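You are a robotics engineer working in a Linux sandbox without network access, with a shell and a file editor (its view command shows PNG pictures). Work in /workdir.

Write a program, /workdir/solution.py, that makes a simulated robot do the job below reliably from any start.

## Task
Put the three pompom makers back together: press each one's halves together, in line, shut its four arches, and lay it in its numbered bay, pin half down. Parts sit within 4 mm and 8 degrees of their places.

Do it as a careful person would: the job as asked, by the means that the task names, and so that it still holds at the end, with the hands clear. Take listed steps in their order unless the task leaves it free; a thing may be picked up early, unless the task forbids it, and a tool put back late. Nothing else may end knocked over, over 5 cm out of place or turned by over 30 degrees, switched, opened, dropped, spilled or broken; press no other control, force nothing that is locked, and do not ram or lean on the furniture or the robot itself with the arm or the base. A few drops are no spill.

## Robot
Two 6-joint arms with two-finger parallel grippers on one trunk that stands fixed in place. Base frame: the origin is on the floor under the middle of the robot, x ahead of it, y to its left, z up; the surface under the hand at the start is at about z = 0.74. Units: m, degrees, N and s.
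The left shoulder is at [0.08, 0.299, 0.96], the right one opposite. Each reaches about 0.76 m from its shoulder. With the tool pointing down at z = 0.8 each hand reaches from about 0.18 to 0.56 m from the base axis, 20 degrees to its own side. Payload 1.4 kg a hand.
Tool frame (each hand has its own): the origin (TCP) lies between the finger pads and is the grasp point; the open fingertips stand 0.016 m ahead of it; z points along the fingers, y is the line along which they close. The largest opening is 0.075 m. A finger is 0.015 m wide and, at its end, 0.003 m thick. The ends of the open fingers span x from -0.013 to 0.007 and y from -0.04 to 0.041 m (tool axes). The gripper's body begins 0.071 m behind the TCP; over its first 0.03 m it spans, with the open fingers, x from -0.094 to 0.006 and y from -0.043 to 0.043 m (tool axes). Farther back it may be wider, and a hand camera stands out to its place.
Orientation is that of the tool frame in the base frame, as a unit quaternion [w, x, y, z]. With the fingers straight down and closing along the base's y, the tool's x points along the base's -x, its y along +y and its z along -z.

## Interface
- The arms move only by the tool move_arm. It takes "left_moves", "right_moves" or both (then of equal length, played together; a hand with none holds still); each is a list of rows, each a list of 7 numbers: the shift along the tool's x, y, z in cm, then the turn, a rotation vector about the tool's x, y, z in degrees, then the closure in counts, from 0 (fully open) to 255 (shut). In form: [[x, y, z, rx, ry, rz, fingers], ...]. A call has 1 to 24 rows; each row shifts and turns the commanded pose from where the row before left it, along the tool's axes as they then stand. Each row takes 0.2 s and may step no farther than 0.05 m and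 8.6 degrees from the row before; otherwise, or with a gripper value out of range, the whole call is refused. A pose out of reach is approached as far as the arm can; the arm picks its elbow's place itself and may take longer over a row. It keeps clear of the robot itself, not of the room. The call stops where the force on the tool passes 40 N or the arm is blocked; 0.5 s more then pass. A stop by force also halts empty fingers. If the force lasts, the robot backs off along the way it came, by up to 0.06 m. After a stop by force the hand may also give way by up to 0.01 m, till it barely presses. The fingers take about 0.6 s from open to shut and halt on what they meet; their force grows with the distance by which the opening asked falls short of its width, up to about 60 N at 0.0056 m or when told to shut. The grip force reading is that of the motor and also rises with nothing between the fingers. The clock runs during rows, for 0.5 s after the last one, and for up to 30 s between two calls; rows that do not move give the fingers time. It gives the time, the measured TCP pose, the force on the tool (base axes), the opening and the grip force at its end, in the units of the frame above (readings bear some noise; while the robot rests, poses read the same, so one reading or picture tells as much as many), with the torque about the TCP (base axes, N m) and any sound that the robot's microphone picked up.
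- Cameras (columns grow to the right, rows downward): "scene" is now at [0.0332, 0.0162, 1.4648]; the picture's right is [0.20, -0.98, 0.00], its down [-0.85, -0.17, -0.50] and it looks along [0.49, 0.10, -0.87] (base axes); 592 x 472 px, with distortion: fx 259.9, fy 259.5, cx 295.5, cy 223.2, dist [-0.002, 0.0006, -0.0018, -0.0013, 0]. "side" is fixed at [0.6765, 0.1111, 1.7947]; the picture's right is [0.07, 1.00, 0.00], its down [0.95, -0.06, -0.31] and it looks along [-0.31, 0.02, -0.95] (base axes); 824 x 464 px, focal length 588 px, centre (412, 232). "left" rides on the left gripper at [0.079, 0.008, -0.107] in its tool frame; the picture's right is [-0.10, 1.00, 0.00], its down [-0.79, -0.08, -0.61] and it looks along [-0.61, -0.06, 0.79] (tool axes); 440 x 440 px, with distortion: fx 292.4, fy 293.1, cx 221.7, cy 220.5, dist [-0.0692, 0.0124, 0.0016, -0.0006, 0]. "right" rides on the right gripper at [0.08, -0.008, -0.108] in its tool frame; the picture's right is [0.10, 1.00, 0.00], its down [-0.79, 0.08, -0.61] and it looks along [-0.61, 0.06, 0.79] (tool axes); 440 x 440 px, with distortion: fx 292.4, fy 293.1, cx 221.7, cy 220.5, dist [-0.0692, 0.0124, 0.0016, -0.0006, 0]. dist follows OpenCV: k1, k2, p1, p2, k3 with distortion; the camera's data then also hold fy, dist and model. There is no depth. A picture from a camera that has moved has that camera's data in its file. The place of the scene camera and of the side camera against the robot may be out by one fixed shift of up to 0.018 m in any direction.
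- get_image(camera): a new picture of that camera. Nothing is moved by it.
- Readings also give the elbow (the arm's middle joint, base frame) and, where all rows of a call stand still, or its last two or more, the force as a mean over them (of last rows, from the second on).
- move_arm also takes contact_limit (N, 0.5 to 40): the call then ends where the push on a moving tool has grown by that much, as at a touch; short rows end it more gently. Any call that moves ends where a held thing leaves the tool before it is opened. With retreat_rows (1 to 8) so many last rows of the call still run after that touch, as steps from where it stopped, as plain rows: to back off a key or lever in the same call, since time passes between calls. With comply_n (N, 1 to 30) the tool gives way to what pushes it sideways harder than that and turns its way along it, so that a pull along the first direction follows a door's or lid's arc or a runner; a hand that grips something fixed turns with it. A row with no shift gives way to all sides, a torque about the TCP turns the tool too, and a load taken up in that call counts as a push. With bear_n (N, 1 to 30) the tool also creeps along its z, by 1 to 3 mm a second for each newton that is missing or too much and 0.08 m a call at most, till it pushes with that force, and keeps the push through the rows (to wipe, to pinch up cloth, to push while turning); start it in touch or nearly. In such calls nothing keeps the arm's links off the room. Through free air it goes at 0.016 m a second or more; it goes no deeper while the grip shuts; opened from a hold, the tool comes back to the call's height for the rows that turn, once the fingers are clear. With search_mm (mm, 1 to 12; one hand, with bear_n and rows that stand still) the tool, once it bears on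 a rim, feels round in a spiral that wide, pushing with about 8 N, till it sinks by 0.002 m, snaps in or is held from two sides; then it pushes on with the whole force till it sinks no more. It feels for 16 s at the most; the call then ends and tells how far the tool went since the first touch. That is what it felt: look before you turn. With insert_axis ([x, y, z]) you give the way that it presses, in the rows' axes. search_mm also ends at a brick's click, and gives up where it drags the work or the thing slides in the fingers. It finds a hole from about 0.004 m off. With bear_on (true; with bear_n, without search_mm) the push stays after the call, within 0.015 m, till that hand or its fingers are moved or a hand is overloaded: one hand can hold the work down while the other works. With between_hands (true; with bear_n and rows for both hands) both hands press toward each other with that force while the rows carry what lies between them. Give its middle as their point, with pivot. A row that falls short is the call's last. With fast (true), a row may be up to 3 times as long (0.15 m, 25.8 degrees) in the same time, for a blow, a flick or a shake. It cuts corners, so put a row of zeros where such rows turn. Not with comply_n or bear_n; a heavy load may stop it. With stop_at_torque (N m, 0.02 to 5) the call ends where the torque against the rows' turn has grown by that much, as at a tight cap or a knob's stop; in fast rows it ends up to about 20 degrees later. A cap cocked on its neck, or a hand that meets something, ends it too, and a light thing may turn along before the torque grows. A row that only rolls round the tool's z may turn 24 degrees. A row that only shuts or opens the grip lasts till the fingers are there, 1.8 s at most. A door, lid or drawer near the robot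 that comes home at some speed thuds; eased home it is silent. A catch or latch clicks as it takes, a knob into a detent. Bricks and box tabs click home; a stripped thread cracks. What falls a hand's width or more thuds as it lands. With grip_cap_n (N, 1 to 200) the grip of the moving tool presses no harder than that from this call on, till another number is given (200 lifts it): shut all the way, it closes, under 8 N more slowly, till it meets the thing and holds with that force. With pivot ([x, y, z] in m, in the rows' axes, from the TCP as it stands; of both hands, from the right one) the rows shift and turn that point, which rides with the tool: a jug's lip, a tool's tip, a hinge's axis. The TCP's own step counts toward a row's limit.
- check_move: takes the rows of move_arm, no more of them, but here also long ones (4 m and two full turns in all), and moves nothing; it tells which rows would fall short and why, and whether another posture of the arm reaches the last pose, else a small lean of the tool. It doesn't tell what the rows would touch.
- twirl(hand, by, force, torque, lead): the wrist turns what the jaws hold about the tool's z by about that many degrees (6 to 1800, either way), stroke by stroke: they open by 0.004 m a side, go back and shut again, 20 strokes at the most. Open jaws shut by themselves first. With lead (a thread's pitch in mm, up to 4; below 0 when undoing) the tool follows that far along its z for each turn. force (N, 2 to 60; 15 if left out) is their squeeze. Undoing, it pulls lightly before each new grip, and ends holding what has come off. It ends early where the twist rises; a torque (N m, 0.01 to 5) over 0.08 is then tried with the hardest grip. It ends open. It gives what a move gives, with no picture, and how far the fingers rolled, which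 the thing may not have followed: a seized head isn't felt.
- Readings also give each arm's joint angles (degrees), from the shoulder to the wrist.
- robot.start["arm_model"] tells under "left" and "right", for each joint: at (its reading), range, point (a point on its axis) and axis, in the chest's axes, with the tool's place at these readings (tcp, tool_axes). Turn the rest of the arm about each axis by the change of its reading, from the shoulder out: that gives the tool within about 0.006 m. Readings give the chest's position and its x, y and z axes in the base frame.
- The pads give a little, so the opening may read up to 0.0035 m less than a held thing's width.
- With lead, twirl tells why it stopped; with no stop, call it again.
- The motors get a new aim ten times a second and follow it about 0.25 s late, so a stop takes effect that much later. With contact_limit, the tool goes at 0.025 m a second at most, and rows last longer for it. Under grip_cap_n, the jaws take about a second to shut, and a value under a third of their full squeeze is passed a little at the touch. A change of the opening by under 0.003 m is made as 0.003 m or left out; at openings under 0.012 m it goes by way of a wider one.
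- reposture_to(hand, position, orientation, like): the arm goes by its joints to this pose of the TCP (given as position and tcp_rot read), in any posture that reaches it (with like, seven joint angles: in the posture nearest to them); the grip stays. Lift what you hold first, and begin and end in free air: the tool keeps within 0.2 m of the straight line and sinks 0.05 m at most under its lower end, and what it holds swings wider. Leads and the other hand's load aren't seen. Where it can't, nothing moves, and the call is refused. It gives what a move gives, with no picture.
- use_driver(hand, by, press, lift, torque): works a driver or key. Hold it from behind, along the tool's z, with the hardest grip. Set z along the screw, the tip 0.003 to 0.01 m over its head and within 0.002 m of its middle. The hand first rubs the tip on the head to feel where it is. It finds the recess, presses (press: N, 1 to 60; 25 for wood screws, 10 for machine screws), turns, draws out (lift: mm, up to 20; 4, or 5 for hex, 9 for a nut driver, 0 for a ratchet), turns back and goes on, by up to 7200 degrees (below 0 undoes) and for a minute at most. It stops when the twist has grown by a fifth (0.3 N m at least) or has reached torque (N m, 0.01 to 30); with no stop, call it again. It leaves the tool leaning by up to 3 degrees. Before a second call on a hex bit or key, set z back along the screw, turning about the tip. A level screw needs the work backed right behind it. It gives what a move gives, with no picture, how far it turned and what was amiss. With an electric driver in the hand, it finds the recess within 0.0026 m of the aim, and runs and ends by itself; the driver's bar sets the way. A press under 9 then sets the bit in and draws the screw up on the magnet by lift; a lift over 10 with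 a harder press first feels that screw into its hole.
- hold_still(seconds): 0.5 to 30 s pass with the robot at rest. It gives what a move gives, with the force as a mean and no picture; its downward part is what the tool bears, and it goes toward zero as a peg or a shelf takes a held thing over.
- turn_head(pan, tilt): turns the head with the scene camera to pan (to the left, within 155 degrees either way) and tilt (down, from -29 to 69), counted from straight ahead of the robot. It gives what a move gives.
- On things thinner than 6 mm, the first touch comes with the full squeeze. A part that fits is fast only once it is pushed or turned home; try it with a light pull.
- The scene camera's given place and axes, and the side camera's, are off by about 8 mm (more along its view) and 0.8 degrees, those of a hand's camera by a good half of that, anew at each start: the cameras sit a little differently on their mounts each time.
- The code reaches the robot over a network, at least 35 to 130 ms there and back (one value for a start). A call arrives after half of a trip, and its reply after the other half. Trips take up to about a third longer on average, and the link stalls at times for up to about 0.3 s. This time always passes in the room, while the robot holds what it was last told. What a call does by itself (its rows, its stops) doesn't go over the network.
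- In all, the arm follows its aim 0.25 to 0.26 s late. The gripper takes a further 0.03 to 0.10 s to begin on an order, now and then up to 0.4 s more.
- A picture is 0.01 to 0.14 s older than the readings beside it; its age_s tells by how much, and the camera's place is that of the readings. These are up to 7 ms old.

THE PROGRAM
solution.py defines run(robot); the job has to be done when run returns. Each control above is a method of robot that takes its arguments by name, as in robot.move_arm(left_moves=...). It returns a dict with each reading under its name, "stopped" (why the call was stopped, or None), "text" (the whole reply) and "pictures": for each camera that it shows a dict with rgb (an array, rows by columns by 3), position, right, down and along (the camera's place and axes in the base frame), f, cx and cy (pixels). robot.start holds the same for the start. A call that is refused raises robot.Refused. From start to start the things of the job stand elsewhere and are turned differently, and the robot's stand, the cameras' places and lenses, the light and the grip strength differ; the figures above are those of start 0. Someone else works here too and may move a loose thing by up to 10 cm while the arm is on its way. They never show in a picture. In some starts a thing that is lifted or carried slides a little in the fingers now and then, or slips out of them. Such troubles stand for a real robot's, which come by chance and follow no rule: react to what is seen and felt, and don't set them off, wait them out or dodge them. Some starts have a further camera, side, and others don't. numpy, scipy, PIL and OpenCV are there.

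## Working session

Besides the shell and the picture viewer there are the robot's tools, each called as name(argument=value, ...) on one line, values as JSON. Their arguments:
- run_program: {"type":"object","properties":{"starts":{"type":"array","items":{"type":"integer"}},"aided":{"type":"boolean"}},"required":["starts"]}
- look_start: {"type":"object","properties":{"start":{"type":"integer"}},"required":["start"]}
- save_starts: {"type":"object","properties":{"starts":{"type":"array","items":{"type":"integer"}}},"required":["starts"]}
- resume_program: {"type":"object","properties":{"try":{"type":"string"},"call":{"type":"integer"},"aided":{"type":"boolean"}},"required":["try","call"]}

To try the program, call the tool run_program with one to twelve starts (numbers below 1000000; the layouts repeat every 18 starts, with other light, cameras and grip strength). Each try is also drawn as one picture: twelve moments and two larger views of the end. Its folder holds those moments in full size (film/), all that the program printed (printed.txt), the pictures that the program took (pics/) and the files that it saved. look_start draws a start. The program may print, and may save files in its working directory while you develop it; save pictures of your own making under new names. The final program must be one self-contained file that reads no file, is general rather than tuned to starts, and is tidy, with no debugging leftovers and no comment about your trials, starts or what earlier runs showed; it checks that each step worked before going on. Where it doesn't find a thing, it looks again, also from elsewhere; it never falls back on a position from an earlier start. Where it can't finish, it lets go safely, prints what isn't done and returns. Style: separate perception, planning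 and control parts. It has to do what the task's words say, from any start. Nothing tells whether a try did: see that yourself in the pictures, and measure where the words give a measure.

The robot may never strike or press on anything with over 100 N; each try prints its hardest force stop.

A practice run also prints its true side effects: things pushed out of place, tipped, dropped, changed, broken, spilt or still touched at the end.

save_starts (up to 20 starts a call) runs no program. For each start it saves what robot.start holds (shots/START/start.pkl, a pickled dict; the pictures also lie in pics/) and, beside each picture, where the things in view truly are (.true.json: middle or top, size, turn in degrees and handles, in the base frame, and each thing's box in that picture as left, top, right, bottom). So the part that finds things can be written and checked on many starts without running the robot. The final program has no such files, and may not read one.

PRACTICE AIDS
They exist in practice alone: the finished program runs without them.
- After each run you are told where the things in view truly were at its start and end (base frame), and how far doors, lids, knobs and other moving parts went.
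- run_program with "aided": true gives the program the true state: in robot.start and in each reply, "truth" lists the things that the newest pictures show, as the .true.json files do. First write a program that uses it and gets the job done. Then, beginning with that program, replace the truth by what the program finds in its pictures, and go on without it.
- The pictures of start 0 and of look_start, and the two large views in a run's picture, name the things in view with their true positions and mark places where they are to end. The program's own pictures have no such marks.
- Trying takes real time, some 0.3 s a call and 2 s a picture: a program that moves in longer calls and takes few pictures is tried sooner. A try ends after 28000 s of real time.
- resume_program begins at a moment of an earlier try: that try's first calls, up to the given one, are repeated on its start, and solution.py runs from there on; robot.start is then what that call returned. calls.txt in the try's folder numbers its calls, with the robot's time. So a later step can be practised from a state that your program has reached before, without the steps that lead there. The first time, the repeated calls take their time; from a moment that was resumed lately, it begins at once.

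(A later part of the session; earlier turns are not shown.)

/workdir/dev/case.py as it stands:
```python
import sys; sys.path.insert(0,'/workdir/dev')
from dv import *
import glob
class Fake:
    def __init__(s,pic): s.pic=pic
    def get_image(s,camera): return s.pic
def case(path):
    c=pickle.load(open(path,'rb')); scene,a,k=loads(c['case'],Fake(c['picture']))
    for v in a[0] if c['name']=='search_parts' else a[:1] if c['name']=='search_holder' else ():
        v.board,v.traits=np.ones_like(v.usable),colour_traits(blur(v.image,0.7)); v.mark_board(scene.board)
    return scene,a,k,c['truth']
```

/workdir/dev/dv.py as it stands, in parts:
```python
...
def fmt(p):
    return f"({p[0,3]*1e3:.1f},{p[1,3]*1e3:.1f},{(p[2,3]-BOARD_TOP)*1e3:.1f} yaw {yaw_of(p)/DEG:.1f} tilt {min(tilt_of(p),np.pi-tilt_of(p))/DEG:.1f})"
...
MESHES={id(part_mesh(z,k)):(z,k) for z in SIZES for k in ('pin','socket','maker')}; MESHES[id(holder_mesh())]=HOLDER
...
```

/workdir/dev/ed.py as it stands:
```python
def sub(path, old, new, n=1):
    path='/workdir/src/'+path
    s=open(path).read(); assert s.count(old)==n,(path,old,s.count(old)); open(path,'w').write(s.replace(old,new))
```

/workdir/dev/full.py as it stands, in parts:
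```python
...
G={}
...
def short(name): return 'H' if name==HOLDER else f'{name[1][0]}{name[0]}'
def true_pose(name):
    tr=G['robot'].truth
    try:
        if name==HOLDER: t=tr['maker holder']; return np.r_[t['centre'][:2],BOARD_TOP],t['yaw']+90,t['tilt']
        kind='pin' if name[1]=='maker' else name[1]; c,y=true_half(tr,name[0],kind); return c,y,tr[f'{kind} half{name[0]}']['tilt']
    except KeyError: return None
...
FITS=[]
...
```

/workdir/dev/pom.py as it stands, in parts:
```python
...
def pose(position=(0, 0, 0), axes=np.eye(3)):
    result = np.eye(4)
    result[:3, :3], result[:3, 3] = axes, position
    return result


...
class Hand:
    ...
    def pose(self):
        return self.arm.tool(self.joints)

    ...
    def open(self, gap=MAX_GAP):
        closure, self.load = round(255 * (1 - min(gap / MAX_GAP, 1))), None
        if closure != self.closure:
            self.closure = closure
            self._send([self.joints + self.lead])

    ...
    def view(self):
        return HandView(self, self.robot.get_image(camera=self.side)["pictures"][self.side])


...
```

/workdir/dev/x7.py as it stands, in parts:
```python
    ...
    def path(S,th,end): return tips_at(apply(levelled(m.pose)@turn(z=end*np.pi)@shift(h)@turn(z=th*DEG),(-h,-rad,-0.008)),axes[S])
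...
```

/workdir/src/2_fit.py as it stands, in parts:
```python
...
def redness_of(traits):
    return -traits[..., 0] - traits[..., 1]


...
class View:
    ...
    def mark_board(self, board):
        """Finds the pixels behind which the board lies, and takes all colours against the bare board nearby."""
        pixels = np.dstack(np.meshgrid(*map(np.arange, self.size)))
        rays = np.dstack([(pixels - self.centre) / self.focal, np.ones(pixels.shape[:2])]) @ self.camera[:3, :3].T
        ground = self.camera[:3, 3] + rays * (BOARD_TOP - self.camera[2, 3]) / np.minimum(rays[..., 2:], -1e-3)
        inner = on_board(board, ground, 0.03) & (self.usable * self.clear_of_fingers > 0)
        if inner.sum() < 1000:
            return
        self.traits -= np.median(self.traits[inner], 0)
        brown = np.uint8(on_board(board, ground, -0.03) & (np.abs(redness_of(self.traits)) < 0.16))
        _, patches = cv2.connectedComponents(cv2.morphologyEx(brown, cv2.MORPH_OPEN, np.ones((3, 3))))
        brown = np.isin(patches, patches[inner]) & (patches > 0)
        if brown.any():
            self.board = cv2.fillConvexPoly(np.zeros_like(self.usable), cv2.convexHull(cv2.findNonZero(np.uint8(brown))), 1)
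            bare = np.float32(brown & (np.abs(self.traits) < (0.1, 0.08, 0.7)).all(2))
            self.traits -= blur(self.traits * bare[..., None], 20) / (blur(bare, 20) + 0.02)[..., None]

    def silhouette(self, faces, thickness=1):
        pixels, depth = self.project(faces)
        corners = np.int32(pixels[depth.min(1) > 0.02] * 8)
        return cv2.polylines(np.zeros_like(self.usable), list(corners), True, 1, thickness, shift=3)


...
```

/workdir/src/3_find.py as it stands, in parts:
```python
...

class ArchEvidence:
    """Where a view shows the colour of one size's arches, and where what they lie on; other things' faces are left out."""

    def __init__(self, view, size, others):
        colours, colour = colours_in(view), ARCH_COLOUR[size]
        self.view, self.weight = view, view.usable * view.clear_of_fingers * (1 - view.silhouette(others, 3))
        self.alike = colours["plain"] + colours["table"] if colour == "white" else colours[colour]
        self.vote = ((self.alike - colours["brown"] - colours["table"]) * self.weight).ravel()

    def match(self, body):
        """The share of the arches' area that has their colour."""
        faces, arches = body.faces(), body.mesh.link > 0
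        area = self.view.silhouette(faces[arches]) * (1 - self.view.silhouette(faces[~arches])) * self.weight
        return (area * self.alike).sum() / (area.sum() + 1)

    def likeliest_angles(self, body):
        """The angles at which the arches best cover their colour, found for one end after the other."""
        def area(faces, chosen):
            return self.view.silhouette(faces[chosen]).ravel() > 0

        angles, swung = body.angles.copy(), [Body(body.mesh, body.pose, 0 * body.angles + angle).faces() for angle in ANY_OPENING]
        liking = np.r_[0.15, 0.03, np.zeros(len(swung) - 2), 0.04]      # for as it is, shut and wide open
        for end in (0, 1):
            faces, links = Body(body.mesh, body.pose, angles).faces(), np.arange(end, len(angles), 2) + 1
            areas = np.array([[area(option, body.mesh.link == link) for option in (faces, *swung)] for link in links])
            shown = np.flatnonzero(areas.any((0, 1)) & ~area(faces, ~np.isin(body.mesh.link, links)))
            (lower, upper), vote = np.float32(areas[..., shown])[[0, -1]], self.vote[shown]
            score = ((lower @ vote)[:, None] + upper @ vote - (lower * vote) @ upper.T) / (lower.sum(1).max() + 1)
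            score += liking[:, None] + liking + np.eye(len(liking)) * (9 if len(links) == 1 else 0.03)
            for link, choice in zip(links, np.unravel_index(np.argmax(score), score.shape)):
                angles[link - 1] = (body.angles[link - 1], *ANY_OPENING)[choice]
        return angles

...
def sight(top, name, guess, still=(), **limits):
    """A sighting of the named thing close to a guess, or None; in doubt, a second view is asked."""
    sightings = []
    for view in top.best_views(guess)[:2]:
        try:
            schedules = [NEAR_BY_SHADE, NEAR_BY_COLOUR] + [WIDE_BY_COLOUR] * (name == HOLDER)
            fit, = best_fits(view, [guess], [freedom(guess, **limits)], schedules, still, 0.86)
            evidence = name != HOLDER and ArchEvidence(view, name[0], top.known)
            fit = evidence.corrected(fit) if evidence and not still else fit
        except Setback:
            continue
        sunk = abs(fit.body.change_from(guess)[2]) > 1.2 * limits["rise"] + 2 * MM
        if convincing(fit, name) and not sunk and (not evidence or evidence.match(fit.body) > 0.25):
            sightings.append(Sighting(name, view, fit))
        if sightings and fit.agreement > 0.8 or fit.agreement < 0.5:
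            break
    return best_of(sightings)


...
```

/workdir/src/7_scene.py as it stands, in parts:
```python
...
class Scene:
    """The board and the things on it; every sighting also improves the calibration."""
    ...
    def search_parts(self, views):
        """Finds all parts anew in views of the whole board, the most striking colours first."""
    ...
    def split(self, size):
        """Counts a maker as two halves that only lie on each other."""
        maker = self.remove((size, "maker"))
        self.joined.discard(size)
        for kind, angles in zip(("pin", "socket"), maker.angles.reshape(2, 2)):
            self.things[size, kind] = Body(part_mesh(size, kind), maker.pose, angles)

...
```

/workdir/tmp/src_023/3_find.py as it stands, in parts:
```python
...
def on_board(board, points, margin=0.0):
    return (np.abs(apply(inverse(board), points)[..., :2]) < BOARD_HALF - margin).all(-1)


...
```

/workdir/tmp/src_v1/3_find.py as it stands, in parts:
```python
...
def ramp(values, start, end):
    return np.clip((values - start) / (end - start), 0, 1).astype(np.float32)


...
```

View /workdir/tmp/m.jpg

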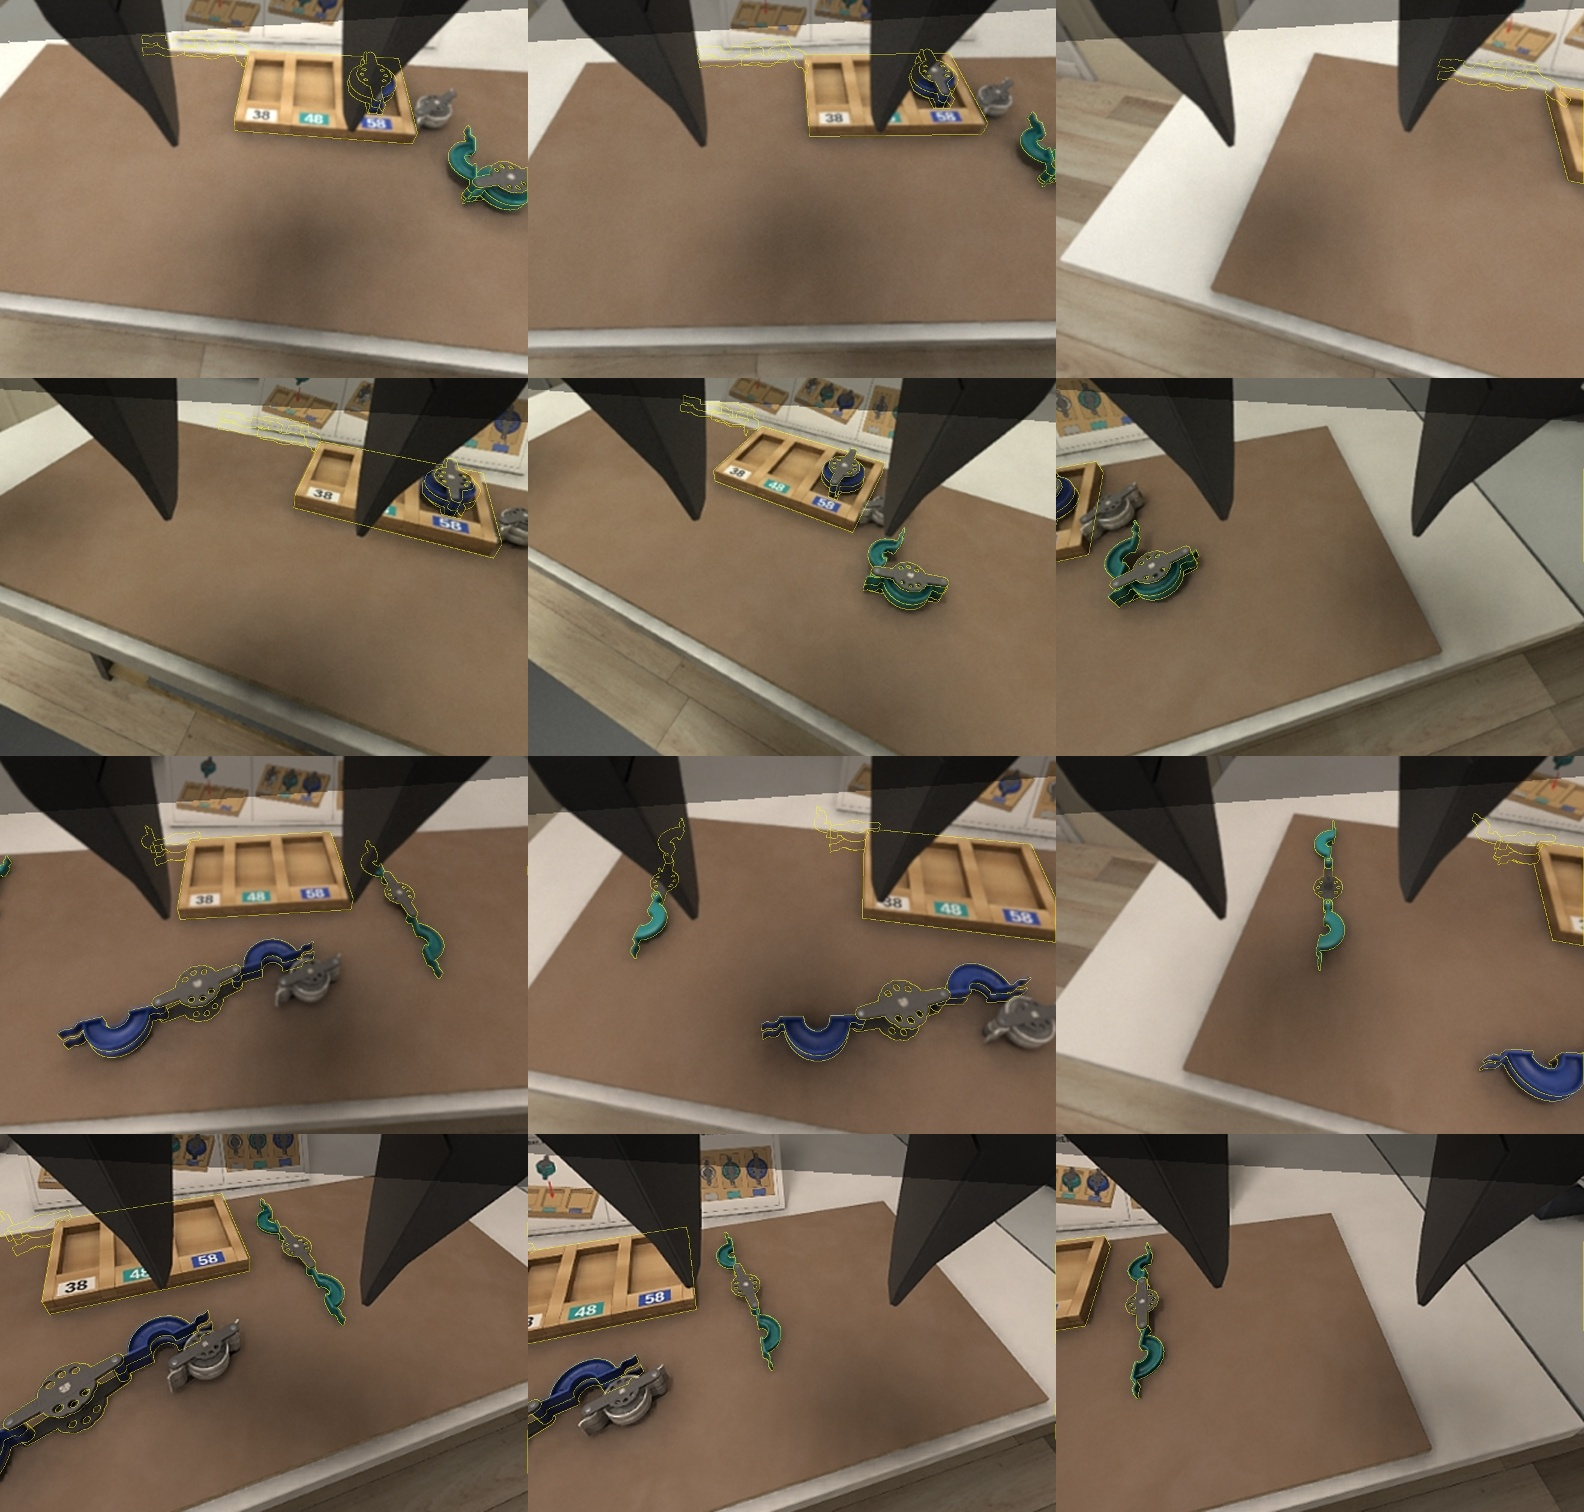

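```bash
cd /workdir/dev; export OMP_NUM_THREADS=1; cat > /tmp/p.py <<'EOF'
import sys; sys.path.insert(0,'/workdir/dev')
from ed import sub
sub('2_fit.py','''        brown = np.uint8(on_board(board, ground, -0.03) & (np.abs(redness_of(self.traits)) < 0.16))
''','''        redness = redness_of(self.traits)
        brown = np.uint8(on_board(board, ground, -0.03) & (redness > -0.16) & (cv2.dilate(redness, np.ones((7, 7))) < 0.2))
''')
sub('3_find.py','''        self.vote = (''','''        self.grey = colours["plain"] + colours["table"] - ramp(view.traits[..., 2], 0.25, 0.5)
        self.vote = (''')
s=open('/workdir/src/3_find.py').read()
a=s.index('    def match(self'); b=s.index('    def likeliest_angles')
s=s[:a]+'''    def bears_out(self, body):
        """Whether the hub is grey and the arches have their colour."""
        faces, arches = body.faces(), body.mesh.link > 0
        hub = self.view.silhouette(faces[~arches]) * self.weight
        rest = self.view.silhouette(faces[arches]) * self.weight * (1 - hub)
        return np.average(self.grey, weights=hub + 1e-6) > 0.4 and np.average(self.alike, weights=rest + 1e-6) > 0.2

'''+s[b:]
s=s.replace('evidence.match(fit.body) > 0.25','evidence.bears_out(fit.body)').replace('ArchEvidence','ColourEvidence')
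open('/workdir/src/3_find.py','w').write(s)
sub('7_scene.py','ArchEvidence','ColourEvidence')
EOF
python /tmp/p.py; python build.py; cat > e8.py <<'EOF'
"""Statistics of the colour tests for true and false sightings."""
from case import *
import full
from full import G, true_pose, FITS, short
class R: n=0; last={}
rows=[]
def bo(self,body):
    faces, arches = body.faces(), body.mesh.link > 0
    hub = self.view.silhouette(faces[~arches]) * self.weight
    rest = self.view.silhouette(faces[arches]) * self.weight * (1 - hub)
    g,a=np.average(self.grey, weights=hub + 1e-6),np.average(self.alike, weights=rest + 1e-6)
    name=MESHES[id(body.mesh)]; ts=[true_pose((name[0],k)) for k in ('pin','socket')]; d=min(np.linalg.norm(t[0][:2]-body.pose[:2,3]) for t in ts if t)
    ag=[f[2][0].agreement for f in FITS if f[2][0].body is body]
    print(tag,short(name),'T' if d<0.025 else 'F',f'{ag[0]:.2f} {g:.2f} {a:.2f}',fmt(body.pose),flush=True); return g>0.4 and a>0.2
ColourEvidence.bears_out=bo
files=[f for x in 'start0/c020 start0/c159 start0/c290 start0/c732 start0/c841 start0/c971 start101/c019 start101/c063 start101/c583 start104/c019 start104/c401 start104/c560 start3/c020 start3/c892 start3/c927 start3/c652'.split() for f in glob.glob(f'/workdir/runs/023_{x}_search_parts.pkl')]
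for f in files[int(sys.argv[1])::2]:
    s,a,k,tr=case(f); r=R(); r.truth=tr; G['robot']=r; tag=f[18:-17]; FITS.clear(); Scene.search_parts.__wrapped__(s,*a)
EOF
python e8.py 0 > ../tmp/a0 & python e8.py 1 > ../tmp/a1; wait; cat ../tmp/a[01] | awk '$3=="F"' ; cat ../tmp/a[01] | awk '$3=="T"' | sort -k5 -n | head -12;  cat ../tmp/a[01] | awk '$3=="T"' | sort -k6 -n | head -12; cat ../tmp/a[01] | wc -l
```

```text
start0/c020 p58 F 0.85 0.54 0.69 (477.5,-165.4,13.2 yaw 138.0 tilt 1.4)
start0/c020 s58 F 0.92 0.73 0.72 (481.8,-169.5,-2.2 yaw 138.5 tilt 1.6)
start0/c841 m38 F 0.92 0.04 0.13 (569.8,310.3,9.3 yaw 104.3 tilt 13.3)
start0/c841 p38 F 0.84 0.05 0.48 (584.1,314.1,24.2 yaw 109.1 tilt 7.8)
start0/c841 s38 F 0.90 0.08 0.06 (574.9,313.7,6.6 yaw 104.2 tilt 11.0)
start0/c841 m38 F 0.83 0.05 0.15 (568.4,269.5,24.1 yaw 90.0 tilt 4.1)
start104/c401 m38 F 0.93 0.05 0.14 (663.9,247.9,14.5 yaw 94.2 tilt 26.5)
start104/c401 m38 F 0.86 0.04 0.02 (682.4,168.2,4.4 yaw 94.6 tilt 4.4)
start104/c401 m38 F 0.78 0.04 0.16 (672.2,230.1,11.9 yaw 98.3 tilt 8.2)
start104/c401 p38 F 0.75 0.07 0.98 (683.2,231.1,27.1 yaw 99.8 tilt 1.6)
start104/c401 s38 F 0.79 0.03 0.94 (692.1,190.2,5.0 yaw 99.9 tilt 1.1)
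start104/c401 m38 F 0.93 0.05 0.15 (663.0,248.4,15.4 yaw 93.9 tilt 24.7)
start104/c401 p38 F 0.84 0.08 0.98 (689.6,250.4,24.1 yaw 92.9 tilt 7.0)
start3/c927 p38 F 0.75 0.43 0.84 (457.7,-82.7,13.8 yaw 103.3 tilt 2.3)
start3/c927 p38 F 0.82 0.36 0.85 (453.1,-81.2,16.4 yaw 103.7 tilt 0.8)
start3/c927 s38 F 0.64 0.37 0.26 (452.2,-81.3,-0.7 yaw 101.8 tilt 0.2)
start3/c927 p38 F 0.80 0.32 0.41 (425.7,27.4,8.6 yaw 105.1 tilt 1.2)
start3/c927 p38 F 0.80 0.15 0.38 (421.8,26.8,7.8 yaw 105.6 tilt 1.0)
start3/c927 p38 F 0.86 0.08 0.97 (704.5,188.6,27.1 yaw 102.2 tilt 8.3)
start3/c927 p38 F 0.85 0.15 1.00 (711.7,184.9,18.3 yaw 96.8 tilt 3.6)
start3/c927 s38 F 0.82 0.30 0.93 (714.3,193.7,4.8 yaw 98.6 tilt 12.2)
start3/c927 s38 F 0.88 0.07 0.10 (701.3,194.1,-0.2 yaw 103.1 tilt 1.4)
start3/c927 m38 F 0.67 0.22 0.40 (476.3,-103.3,5.3 yaw 100.3 tilt 5.1)
start3/c927 m38 F 0.62 0.23 0.57 (450.2,-81.8,5.3 yaw 101.2 tilt 6.6)
start3/c927 p38 F 0.75 0.43 0.84 (457.7,-82.7,13.8 yaw 103.3 tilt 2.3)
start3/c927 p38 F 0.82 0.36 0.85 (453.1,-81.2,16.4 yaw 103.7 tilt 0.8)
start3/c927 s38 F 0.64 0.37 0.26 (452.2,-81.3,-0.7 yaw 101.8 tilt 0.2)
start3/c927 p38 F 0.80 0.32 0.41 (425.7,27.4,8.6 yaw 105.1 tilt 1.2)
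start3/c927 p38 F 0.80 0.15 0.38 (421.8,26.8,7.8 yaw 105.6 tilt 1.0)
start3/c927 p38 F 0.91 0.08 0.70 (427.6,-71.2,12.4 yaw 36.6 tilt 2.4)
start3/c927 p38 F 0.95 0.07 0.51 (422.4,-68.2,15.7 yaw 32.4 tilt 0.2)
start3/c927 s38 F 0.75 0.09 0.60 (438.7,-78.5,-9.4 yaw 45.2 tilt 12.1)
start3/c927 s38 F 0.83 0.07 0.74 (419.5,-70.4,8.3 yaw 36.1 tilt 6.5)
start0/c971 m38 F 0.82 0.16 0.98 (596.4,214.7,26.7 yaw 96.1 tilt 7.2)
start0/c971 m38 F 0.90 0.03 0.10 (582.5,195.2,16.1 yaw 99.8 tilt 6.4)
start101/c063 s38 F 0.76 0.00 0.98 (505.2,-572.5,-4.1 yaw 69.9 tilt 3.0)
start104/c019 p58 F 0.82 0.58 0.71 (580.5,-241.2,14.4 yaw 13.3 tilt 1.1)
start104/c019 s58 F 0.92 0.71 0.73 (584.9,-240.8,-0.7 yaw 13.5 tilt 2.0)
start104/c019 p38 F 0.75 0.51 0.39 (550.2,-363.8,12.8 yaw 83.5 tilt 1.8)
start104/c019 p38 F 0.76 0.48 0.36 (547.5,-363.7,13.2 yaw 82.7 tilt 2.0)
start104/c019 s38 F 0.80 0.29 0.80 (551.7,-364.6,-0.2 yaw 79.4 tilt 3.1)
start104/c019 s38 F 0.79 0.27 0.79 (549.9,-364.6,-0.3 yaw 80.3 tilt 4.2)
start104/c560 p58 F 0.63 0.33 0.54 (517.5,-51.3,8.5 yaw 85.5 tilt 17.5)
start3/c892 p38 F 0.69 0.41 0.85 (458.0,-83.8,14.0 yaw 103.4 tilt 5.3)
start3/c892 p38 F 0.84 0.32 0.83 (455.8,-80.5,12.1 yaw 101.6 tilt 1.3)
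start3/c892 p38 F 0.78 0.32 0.43 (424.9,26.9,10.0 yaw 105.3 tilt 0.9)
start3/c892 p38 F 0.80 0.27 0.44 (420.2,31.8,11.7 yaw 105.3 tilt 1.8)
start3/c892 p38 F 0.90 0.42 0.36 (454.2,-80.3,16.6 yaw 103.8 tilt 1.4)
start3/c892 s38 F 0.64 0.34 0.32 (454.6,-77.0,1.6 yaw 111.1 tilt 6.5)
start3/c892 p38 F 0.69 0.41 0.85 (458.0,-83.8,14.0 yaw 103.4 tilt 5.3)
start3/c892 p38 F 0.84 0.32 0.83 (455.8,-80.5,12.1 yaw 101.6 tilt 1.3)
start3/c892 p38 F 0.78 0.32 0.43 (424.9,26.9,10.0 yaw 105.3 tilt 0.9)
start3/c892 p38 F 0.80 0.27 0.44 (420.2,31.8,11.7 yaw 105.3 tilt 1.8)
start3/c892 p38 F 0.95 0.07 0.47 (426.8,-68.2,9.4 yaw 32.6 tilt 2.0)
start3/c892 p38 F 0.94 0.07 0.50 (421.3,-68.5,17.0 yaw 33.7 tilt 0.5)
start3/c892 s38 F 0.81 0.06 0.69 (429.2,-70.6,-5.5 yaw 38.5 tilt 10.6)
start3/c892 s38 F 0.79 0.07 0.75 (421.4,-71.5,8.0 yaw 41.7 tilt 7.3)
start101/c063 s38 T 0.65 0.06 0.81 (410.1,-25.9,4.0 yaw 121.7 tilt 2.9)
start3/c020 s38 T 0.75 0.18 0.91 (433.3,74.7,11.1 yaw 76.6 tilt 7.4)
start3/c927 s38 T 0.82 0.20 0.90 (435.8,-25.4,10.5 yaw 102.9 tilt 6.0)
start3/c892 s38 T 0.75 0.23 0.93 (436.5,-24.2,7.3 yaw 103.9 tilt 6.8)
start101/c063 s38 T 0.79 0.25 0.84 (402.5,-27.7,5.5 yaw 118.8 tilt 7.6)
start0/c971 m38 T 0.76 0.29 0.17 (515.7,-48.5,21.3 yaw 22.2 tilt 5.3)
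start3/c892 s38 T 0.63 0.29 0.90 (449.4,-32.4,-6.2 yaw 113.6 tilt 4.6)
start3/c927 s38 T 0.69 0.31 0.96 (452.8,-32.0,-11.2 yaw 106.4 tilt 8.7)
start3/c927 s38 T 0.69 0.31 0.96 (452.9,-32.0,-11.3 yaw 106.5 tilt 8.8)
start0/c841 p38 T 0.71 0.32 0.53 (510.1,-84.4,17.8 yaw 9.2 tilt 1.6)
start0/c971 p38 T 0.81 0.33 0.60 (493.9,-66.3,18.4 yaw 125.3 tilt 3.0)
start101/c063 p38 T 0.80 0.34 0.88 (552.1,-505.4,9.0 yaw 81.4 tilt 1.9)
start0/c841 s38 T 0.69 0.35 0.04 (499.4,-90.4,-0.2 yaw 6.7 tilt 4.6)
start0/c841 m38 T 0.68 0.59 0.10 (521.5,-73.6,5.9 yaw 178.4 tilt 3.2)
start0/c971 m38 T 0.76 0.29 0.17 (515.7,-48.5,21.3 yaw 22.2 tilt 5.3)
start0/c841 m38 T 0.65 0.43 0.24 (489.5,-74.8,26.4 yaw 135.6 tilt 3.1)
start104/c401 m38 T 0.68 0.55 0.28 (446.3,-18.3,22.4 yaw 103.3 tilt 3.7)
start0/c290 m38 T 0.88 0.59 0.31 (371.6,46.8,18.4 yaw 114.5 tilt 2.2)
start104/c401 m38 T 0.71 0.57 0.31 (450.9,-14.9,13.5 yaw 108.4 tilt 1.5)
start0/c971 m48 T 0.93 0.65 0.32 (536.0,79.0,25.7 yaw -0.3 tilt 0.8)
start0/c732 m38 T 0.83 0.63 0.33 (493.4,-64.3,24.1 yaw 131.2 tilt 1.5)
start0/c971 m38 T 0.75 0.59 0.33 (515.9,-71.0,7.1 yaw 128.6 tilt 1.7)
start104/c401 m38 T 0.74 0.61 0.36 (448.3,-14.6,16.2 yaw 109.0 tilt 1.1)
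start104/c401 p58 T 0.71 0.71 0.36 (454.4,98.0,21.1 yaw 97.6 tilt 3.5)
215
```

```bash
cd /workdir; wc -l src/*.py; ls dev runs | head -100; cat src/0_head.py src/1_shapes.py
```

```text
   121 src/0_head.py
   242 src/1_shapes.py
   291 src/2_fit.py
   243 src/3_find.py
   187 src/4_calib.py
   187 src/5_control.py
   311 src/6_plan.py
   197 src/7_scene.py
   344 src/8_job.py
  2123 total
dev:
__pycache__
b1.py
b1r.py
base.py
build.py
calib.py
calib2.py
cam.py
case.py
dry.py
dv.py
e1.py
e2.py
e3.py
e4.py
e5.py
e6.py
e7.py
e8.py
ed.py
fing.py
fing2.py
full.py
hold.py
kin.py
lg.sh
mont.py
plot.py
pom.py
records.pkl
refine.py
reinit.py
shape.py
t1.py
t2.py
t2.sh
tr.py
vis.py
x1.py
x2.py
x3.py
x4.py
x5.py
x6.py
x7.py
x8.py
x9.py

runs:
002_start0
003_start0
004_start0
005_start0
006_start0
007_start4
008_start0
009_start0
010_start0
011_start0
012_start0
013_start0
014_start0
015_start0
016_start0
017_start0
018_start0
020_start0
021_start0
021_start12
022_start0
022_start12
023_start0
023_start101
023_start104
023_start3
"""Reassembles three pompom makers and lays each in its numbered bay.

Parts of this file: geometry, shapes, perception, calibration, control, planning, job.
Lengths are in metres and angles in radians, unless a name or a comment says otherwise.
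Poses are 4 x 4 matrices in the base frame.
"""
from dataclasses import dataclass, replace
from functools import lru_cache
from itertools import product

import cv2
import numpy as np
from scipy import sparse
from scipy.spatial import cKDTree
from scipy.spatial.transform import Rotation

MM = 1e-3
DEG = np.pi / 180
SIZES = (38, 48, 58)
BOARD_TOP = 0.749
TIP = 0.016                     # fingertips ahead of the TCP
MAX_GAP = 0.075


class Setback(Exception):
    """A step did not work; the job looks again and tries anew."""


# =============================================================================================
# Geometry
# =============================================================================================

def rotation(vector):
    return cv2.Rodrigues(np.asarray(vector, float))[0]


def rotation_vector(matrix):
    return Rotation.from_matrix(matrix[..., :3, :3]).as_rotvec()


def pose(position=(0, 0, 0), axes=np.eye(3)):
    result = np.eye(4)
    result[:3, :3], result[:3, 3] = axes, position
    return result


def shift(x=0.0, y=0.0, z=0.0):
    return pose((x, y, z))


def turn(x=0.0, y=0.0, z=0.0):
    return pose(axes=rotation((x, y, z)))


def level(x, y, z, yaw):
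    return shift(x, y, z) @ turn(z=yaw)


def inverse(a):
    return pose(-a[:3, :3].T @ a[:3, 3], a[:3, :3].T)


def apply(a, points):
    return np.asarray(points, float) @ a[:3, :3].T + a[:3, 3]


def apply_all(poses, points):
    return points @ poses[..., :3, :3].swapaxes(-1, -2) + poses[..., None, :3, 3]


def raised(a, height):
    return shift(z=height) @ a


def difference(a, b):
    """Shift and rotation vector, in base axes, that take pose a to pose b."""
    turned = rotation_vector(b[..., :3, :3] @ a[..., :3, :3].swapaxes(-1, -2))
    return np.concatenate([b[..., :3, 3] - a[..., :3, 3], turned], -1)


def displaced(a, change):
    return pose(a[:3, 3] + change[:3], rotation(change[3:6]) @ a[:3, :3])


def distance(a, b):
    return np.linalg.norm(a[:3, 3] - b[:3, 3])


def yaw_of(a):
    return np.arctan2(a[..., 1, 0], a[..., 0, 0])


def heading_of(tools):
    """The direction in which a tool's camera looks, seen from above."""
    return np.arctan2(-tools[..., 1, 0], -tools[..., 0, 0])


def tilt_of(a):
    return np.arccos(np.clip(a[2, 2], -1, 1))


def levelled(a):
    return level(*a[:3, 3], yaw_of(a))


def wrap(angle, period=2 * np.pi):
    return (angle + period / 2) % period - period / 2


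def polar(radius, angle):
    return np.stack([radius * np.cos(angle), radius * np.sin(angle)], -1)


def ramp(values, start, end):
    return np.clip((values - start) / (end - start), 0, 1).astype(np.float32)


def tool_down(yaw=0.0, pitch=0.0, roll=0.0):
    """Fingers down, closing along y; pitch leans the hand back, roll leans it to the right."""
    return turn(z=yaw) @ turn(y=-pitch) @ turn(x=roll) @ turn(y=np.pi)


# =============================================================================================
# Shapes (drawn in millimetres)
# =============================================================================================

HUB, ARCH, STEEL, PRINT, WOOD, FINGER = range(6)
LABEL = {38: 6, 48: 7, 58: 8}
HOLDER = (0, "holder")          # things are named (size, kind)
HALF_HEIGHT = 16 * MM           # a half's origin lies in the plane where the halves meet
REST = {"pin": HALF_HEIGHT, "socket": 0.0, "maker": HALF_HEIGHT, "holder": 0.0}      # origin over the underside
WIDE_OPEN = 169 * DEG
BOARD_HALF, HOLDER_HALF = np.array([180, 440]) * MM, np.array([69, 107]) * MM
BAY_FLOOR, HOLDER_TOP = 7 * MM, 20.4 * MM
BAY_PLACE = {38: (9 * MM, 74 * MM), 48: (9 * MM, 10 * MM), 58: (9 * MM, -64 * MM)}


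@dataclass(frozen=True)
class Mesh:
    """Triangles with a material and a link each; link k > 0 turns about hinges[k - 1]."""
    faces: np.ndarray
    material: np.ndarray
    link: np.ndarray
    hinges: np.ndarray


def build_mesh(pieces, hinges=()):
    counts = [len(faces) for faces, _, _ in pieces]
    return Mesh(np.concatenate([p[0] for p in pieces]) * MM, np.repeat([p[1] for p in pieces], counts),
                np.repeat([p[2] for p in pieces], counts), np.reshape(hinges, (-1, 3)) * MM)


def loft(rings, endless=False):
    """Outward-facing triangles between successive closed rings."""
    rings = np.asarray(rings, float)
    k, n, _ = rings.shape
    i, j = np.meshgrid(np.arange(k if endless else k - 1), np.arange(n), indexing="ij")
    a, b, c, d = i * n + j, i * n + (j + 1) % n, (i + 1) % k * n + (j + 1) % n, (i + 1) % k * n + j
    corners = np.concatenate([np.stack([a, b, c], -1), np.stack([a, c, d], -1)])
    faces = [rings.reshape(-1, 3)[corners.reshape(-1, 3)]]
    for ring in () if endless else (rings[0], rings[-1][::-1]):
        faces.append(np.stack([np.roll(ring, -1, 0), ring, np.broadcast_to(ring.mean(0), ring.shape)], 1))
    faces = np.concatenate(faces)
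    return faces if np.linalg.det(faces).sum() > 0 else faces[:, ::-1]


def at_height(outline, z):
    return np.c_[outline, np.full(len(outline), z)]


def lathe(profile, x=0.0, sides=14):
    around = np.arange(sides) * 2 * np.pi / sides
    return loft([at_height(polar(radius, around) + (x, 0), z) for radius, z in profile])


def wall(xs, inner, outer, bottom, top):
    return loft([[(x, a, bottom), (x, b, bottom), (x, b, top), (x, a, top)]
                 for x, a, b in np.broadcast(xs, inner, outer)])


def block(low, high, cells):
    faces = []
    for k, (side, order) in product(range(3), ((high, 1), (low, -1))):
        i, j = (k + 1) % 3, (k + 2) % 3
        grid = np.full((cells[i] + 1, cells[j] + 1, 3), float(side[k]))
        grid[..., i] = np.linspace(low[i], high[i], cells[i] + 1)[:, None]
        grid[..., j] = np.linspace(low[j], high[j], cells[j] + 1)
        a, b, c, d = grid[:-1, :-1], grid[1:, :-1], grid[1:, 1:], grid[:-1, 1:]
        both = np.concatenate([np.stack([a, b, c], 2), np.stack([a, c, d], 2)])
        faces.append(both.reshape(-1, 3, 3)[:, ::order])
    return np.concatenate(faces)


def hinge_reach(size):
    """From the middle of a maker to a hinge."""
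    return (size / 2 + 10) * MM


def disc_width(size):
    return 0.746 * size * MM


def hub_faces(size):
    """One end of the bar and one side of the pierced disc."""
    h = hinge_reach(size) / MM
    width = np.r_[np.linspace(0.133 * size, 5.25, 9), 4.7, 3.15, 0.8]
    faces = [wall(np.r_[np.linspace(0, h, 9), h + 2.4, h + 4.2, h + 5.25], -width, width, 0, 3)]
    for first, middle, last in ((10, 50, 70), (70, 90, 110), (110, 130, 170)):
        around = np.linspace(first, last, 13) * DEG
        rim = polar(size * (0.373 - 0.0175 * (1 - np.abs(np.cos(6 * around))) ** 1.5), around)
        rim = np.r_[rim, rim[-1:] * 0.75, rim[-1:] * 0.5, [[0, 0]], rim[:1] * 0.5, rim[:1] * 0.75]
        centre = polar(0.258 * size, middle * DEG)
        hole = centre + 0.056 * size * (rim - centre) / np.linalg.norm(rim - centre, axis=1)[:, None]
        rings = [at_height(rim, 0.4), at_height(rim, 2.55), at_height(hole, 2.55), at_height(hole, 0.4)]
        faces.append(loft(rings, endless=True))
    return np.concatenate(faces)


def arch_faces(size):
    """A shut arch: the trough, the arm to the hinge at +x, the barrel and the catch."""
    h, outer, inner = hinge_reach(size) / MM, size / 2 + 0.58, 0.198 * size
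    across = polar(1, np.linspace(0, np.pi, 11)).round(9)
    across = np.sign(across) * np.abs(across) ** 0.35
    profile = np.r_[across * ((outer - inner) / 2, 7.55), across[::-1] * ((outer - inner) / 2 - 2.1, 6.55)]
    profile += (outer + inner) / 2, 8.3
    trough = loft([np.c_[polar(profile[:, 0], a) + (0, 0.52), profile[:, 1]] for a in np.linspace(0, np.pi, 17)])
    catch_x = np.r_[np.linspace(inner, h - 6.3, 5), h + np.array([-3.5, 0.5, 4.8, 9.9])]
    catch_y = np.r_[[0.62] * 5, 4.9, 5.5, 4.65, 6.8]
    catch = wall(catch_x, catch_y, catch_y + np.r_[[2.3] * 5, [1.7] * 4], 3.8, 15.35)
    arm = wall(np.linspace(-h, -inner, 6), 0.62, 2.92, 3.8, 15.35)
    return np.concatenate([trough, catch, arm, lathe([(4.95, 3.8), (4.95, 15.35)], -h)]) * (-1, -1, 1)


def half_pieces(size, socket, first_link=1):
    h = hinge_reach(size) / MM
    pieces = [(lathe([(6.4, 2.9), (5, 5.5), (3.65, 16)]), HUB, 0), (lathe([(3.5, -0.05), (3.5, 0.1)], sides=8), PRINT, 0)]
    if not socket:
        pieces.append((lathe([(1.35, 16), (1.35, 24.3), (0.7, 25.3)], sides=8), STEEL, 0))
    for link, sign in enumerate((1, -1), first_link):
        pieces += [(hub_faces(size) * (sign, sign, 1), HUB, 0), (arch_faces(size) * (sign, sign, 1), ARCH, link),
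                   (lathe([(2, -0.2), (2, 16.05)], sign * h, 10), STEEL, 0)]
    if socket:
        return [(((0, 0, 16) + faces * (1, 1, -1))[:, ::-1], material, link) for faces, material, link in pieces]
    return [(faces - (0, 0, 16), material, link) for faces, material, link in pieces]


@lru_cache(None)
def part_mesh(size, kind):
    """A "pin" half, a "socket" half or a whole "maker". An arch's angle is 0 when shut."""
    h = hinge_reach(size) / MM
    hinges = [(h, 0, 0), (-h, 0, 0)]
    if kind == "maker":
        return build_mesh(half_pieces(size, False) + half_pieces(size, True, 3), hinges * 2)
    return build_mesh(half_pieces(size, kind == "socket"), hinges)


@lru_cache(None)
def holder_mesh():
    top, floor, pieces, edge = HOLDER_TOP / MM, BAY_FLOOR / MM, [], 107
    for size in SIZES:
        x, y = np.divide(BAY_PLACE[size], MM)
        near, far, right, left = x - size / 2 - 23.1, x + size / 2 + 23.1, y - size / 2 - 2.3, y + size / 2 + 2.3
        pieces += [(block((-69, left, 0), (69, edge, top), (8, 1, 2)), WOOD, 0),
                   (block((-69, right, 0), (near, left, top), (2, 3, 2)), WOOD, 0),
                   (block((far, right, 0), (69, left, top), (1, 3, 2)), WOOD, 0),
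                   (block((near, right, 0), (far, left, floor), (8, 5, 1)), HUB, 0),
                   (block((-65.6, y - 18.1, top), (-47.2, y + 18.1, top + 0.1), (4, 6, 1)), LABEL[size], 0)]
        edge = right
    return build_mesh(pieces + [(block((-69, -107, 0), (69, edge, top), (8, 1, 2)), WOOD, 0)])


def title(name):
    return "holder" if name == HOLDER else f"{name[0]} mm {name[1]}" + " half" * (name[1] != "maker")


def on_board(board, points, margin=0.0):
    return (np.abs(apply(inverse(board), points)[..., :2]) < BOARD_HALF - margin).all(-1)


def bay_pose(holder, size):
    """Where a maker lies in its bay."""
    return levelled(holder) @ shift(*BAY_PLACE[size], BAY_FLOOR + HALF_HEIGHT)


def finger_mesh(gap):
    """The two wedge-shaped fingers in the tool frame."""
    z = np.r_[16, 15, 13, 10, np.linspace(5, -50, 12)]
    rounding = np.r_[4.45, 2.2, 0.7, [0] * 13]
    front = np.interp(z, (-50, 16), (10.6, 8.2)) - rounding
    back = np.interp(z, (-50, 16), (-51.6, -5.25)) + rounding
    thick = np.interp(z, (-50, -20, 0, 13, 16), (19, 7.4, 3.35, 2.05, 0.4))
    one = loft([[(a, 0, h), ((2 * a + b) / 3, 0, h), ((a + 2 * b) / 3, 0, h), (b, 0, h), (b, t, h), (a, t, h), (a, t / 2, h)]
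                for a, b, t, h in zip(front, back, thick, z)]) + (0, gap / MM / 2, 0)
    return build_mesh([(one, FINGER, 0), ((one * (1, -1, 1))[:, ::-1], FINGER, 0)])


def box_corners(xs, ys, zs):
    return np.array(list(product(xs, ys, zs)), float) * MM


class Body:
    """A mesh at a pose, with the angles of its arches."""

    def __init__(self, mesh, place, angles=()):
        self.mesh, self.pose, self.angles = mesh, place.copy(), np.array(angles, float)

    def at(self, place):
        return Body(self.mesh, place, self.angles)

    def facing(self, yaw):
        """The same part, described so that its x axis points to the side of this direction."""
        if abs(wrap(yaw_of(self.pose) - yaw)) <= np.pi / 2:
            return self
        return Body(self.mesh, self.pose @ turn(z=np.pi), self.angles.reshape(-1, 2)[:, ::-1].ravel())

    def faces(self):
        faces = self.mesh.faces.copy()
        for link, (angle, hinge) in enumerate(zip(self.angles, self.mesh.hinges), 1):
            own = self.mesh.link == link
            faces[own] = (faces[own] - hinge) @ rotation((0, 0, angle)).T + hinge
        return apply(self.pose, faces)

    def motion(self, points, links):
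        """How points on these links move with shift, rotation and arch angles."""
        rates = np.zeros((len(points), 6 + len(self.angles), 3))
        rates[:, :3] = np.eye(3)
        rates[:, 3:6] = np.cross(np.eye(3), (points - self.pose[:3, 3])[:, None])
        for link, hinge in enumerate(apply(self.pose, self.mesh.hinges), 1):
            rates[links == link, 5 + link] = np.cross(self.pose[:3, 2], points[links == link] - hinge)
        return rates

    def change_from(self, other):
        return np.r_[difference(other.pose, self.pose), self.angles - other.angles]

    def changed(self, change):
        return Body(self.mesh, displaced(self.pose, change), self.angles + change[6:])


def joined(size, pin, socket):
    """The maker that these halves form, where the socket half is."""
    return Body(part_mesh(size, "maker"), socket.pose, np.r_[pin.facing(yaw_of(socket.pose)).angles, socket.angles])


def company(things, name):
    """The things that this one lies on or under."""
    def together(a, b):
        if a == HOLDER:
            return (np.abs(apply(inverse(things[a].pose), things[b].pose[:3, 3])[:2]) < HOLDER_HALF + 0.01).all()
        return together(b, a) if b == HOLDER else distance(things[a].pose, things[b].pose) < 0.04

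    return [other for other in things if other != name and together(name, other)]


def laden_holder(things, without=None):
    """The holder and the parts in it as one rigid body."""
    holder = things[HOLDER]
    faces, material = [holder_mesh().faces], [holder_mesh().material]
    for name in set(company(things, HOLDER)) - {without}:
        faces.append(apply(inverse(holder.pose), things[name].faces()))
        material.append(np.where(things[name].mesh.material == ARCH, LABEL[name[0]], things[name].mesh.material))
    material = np.concatenate(material)
    return Body(Mesh(np.concatenate(faces), material, 0 * material, np.zeros((0, 3))), holder.pose)
```

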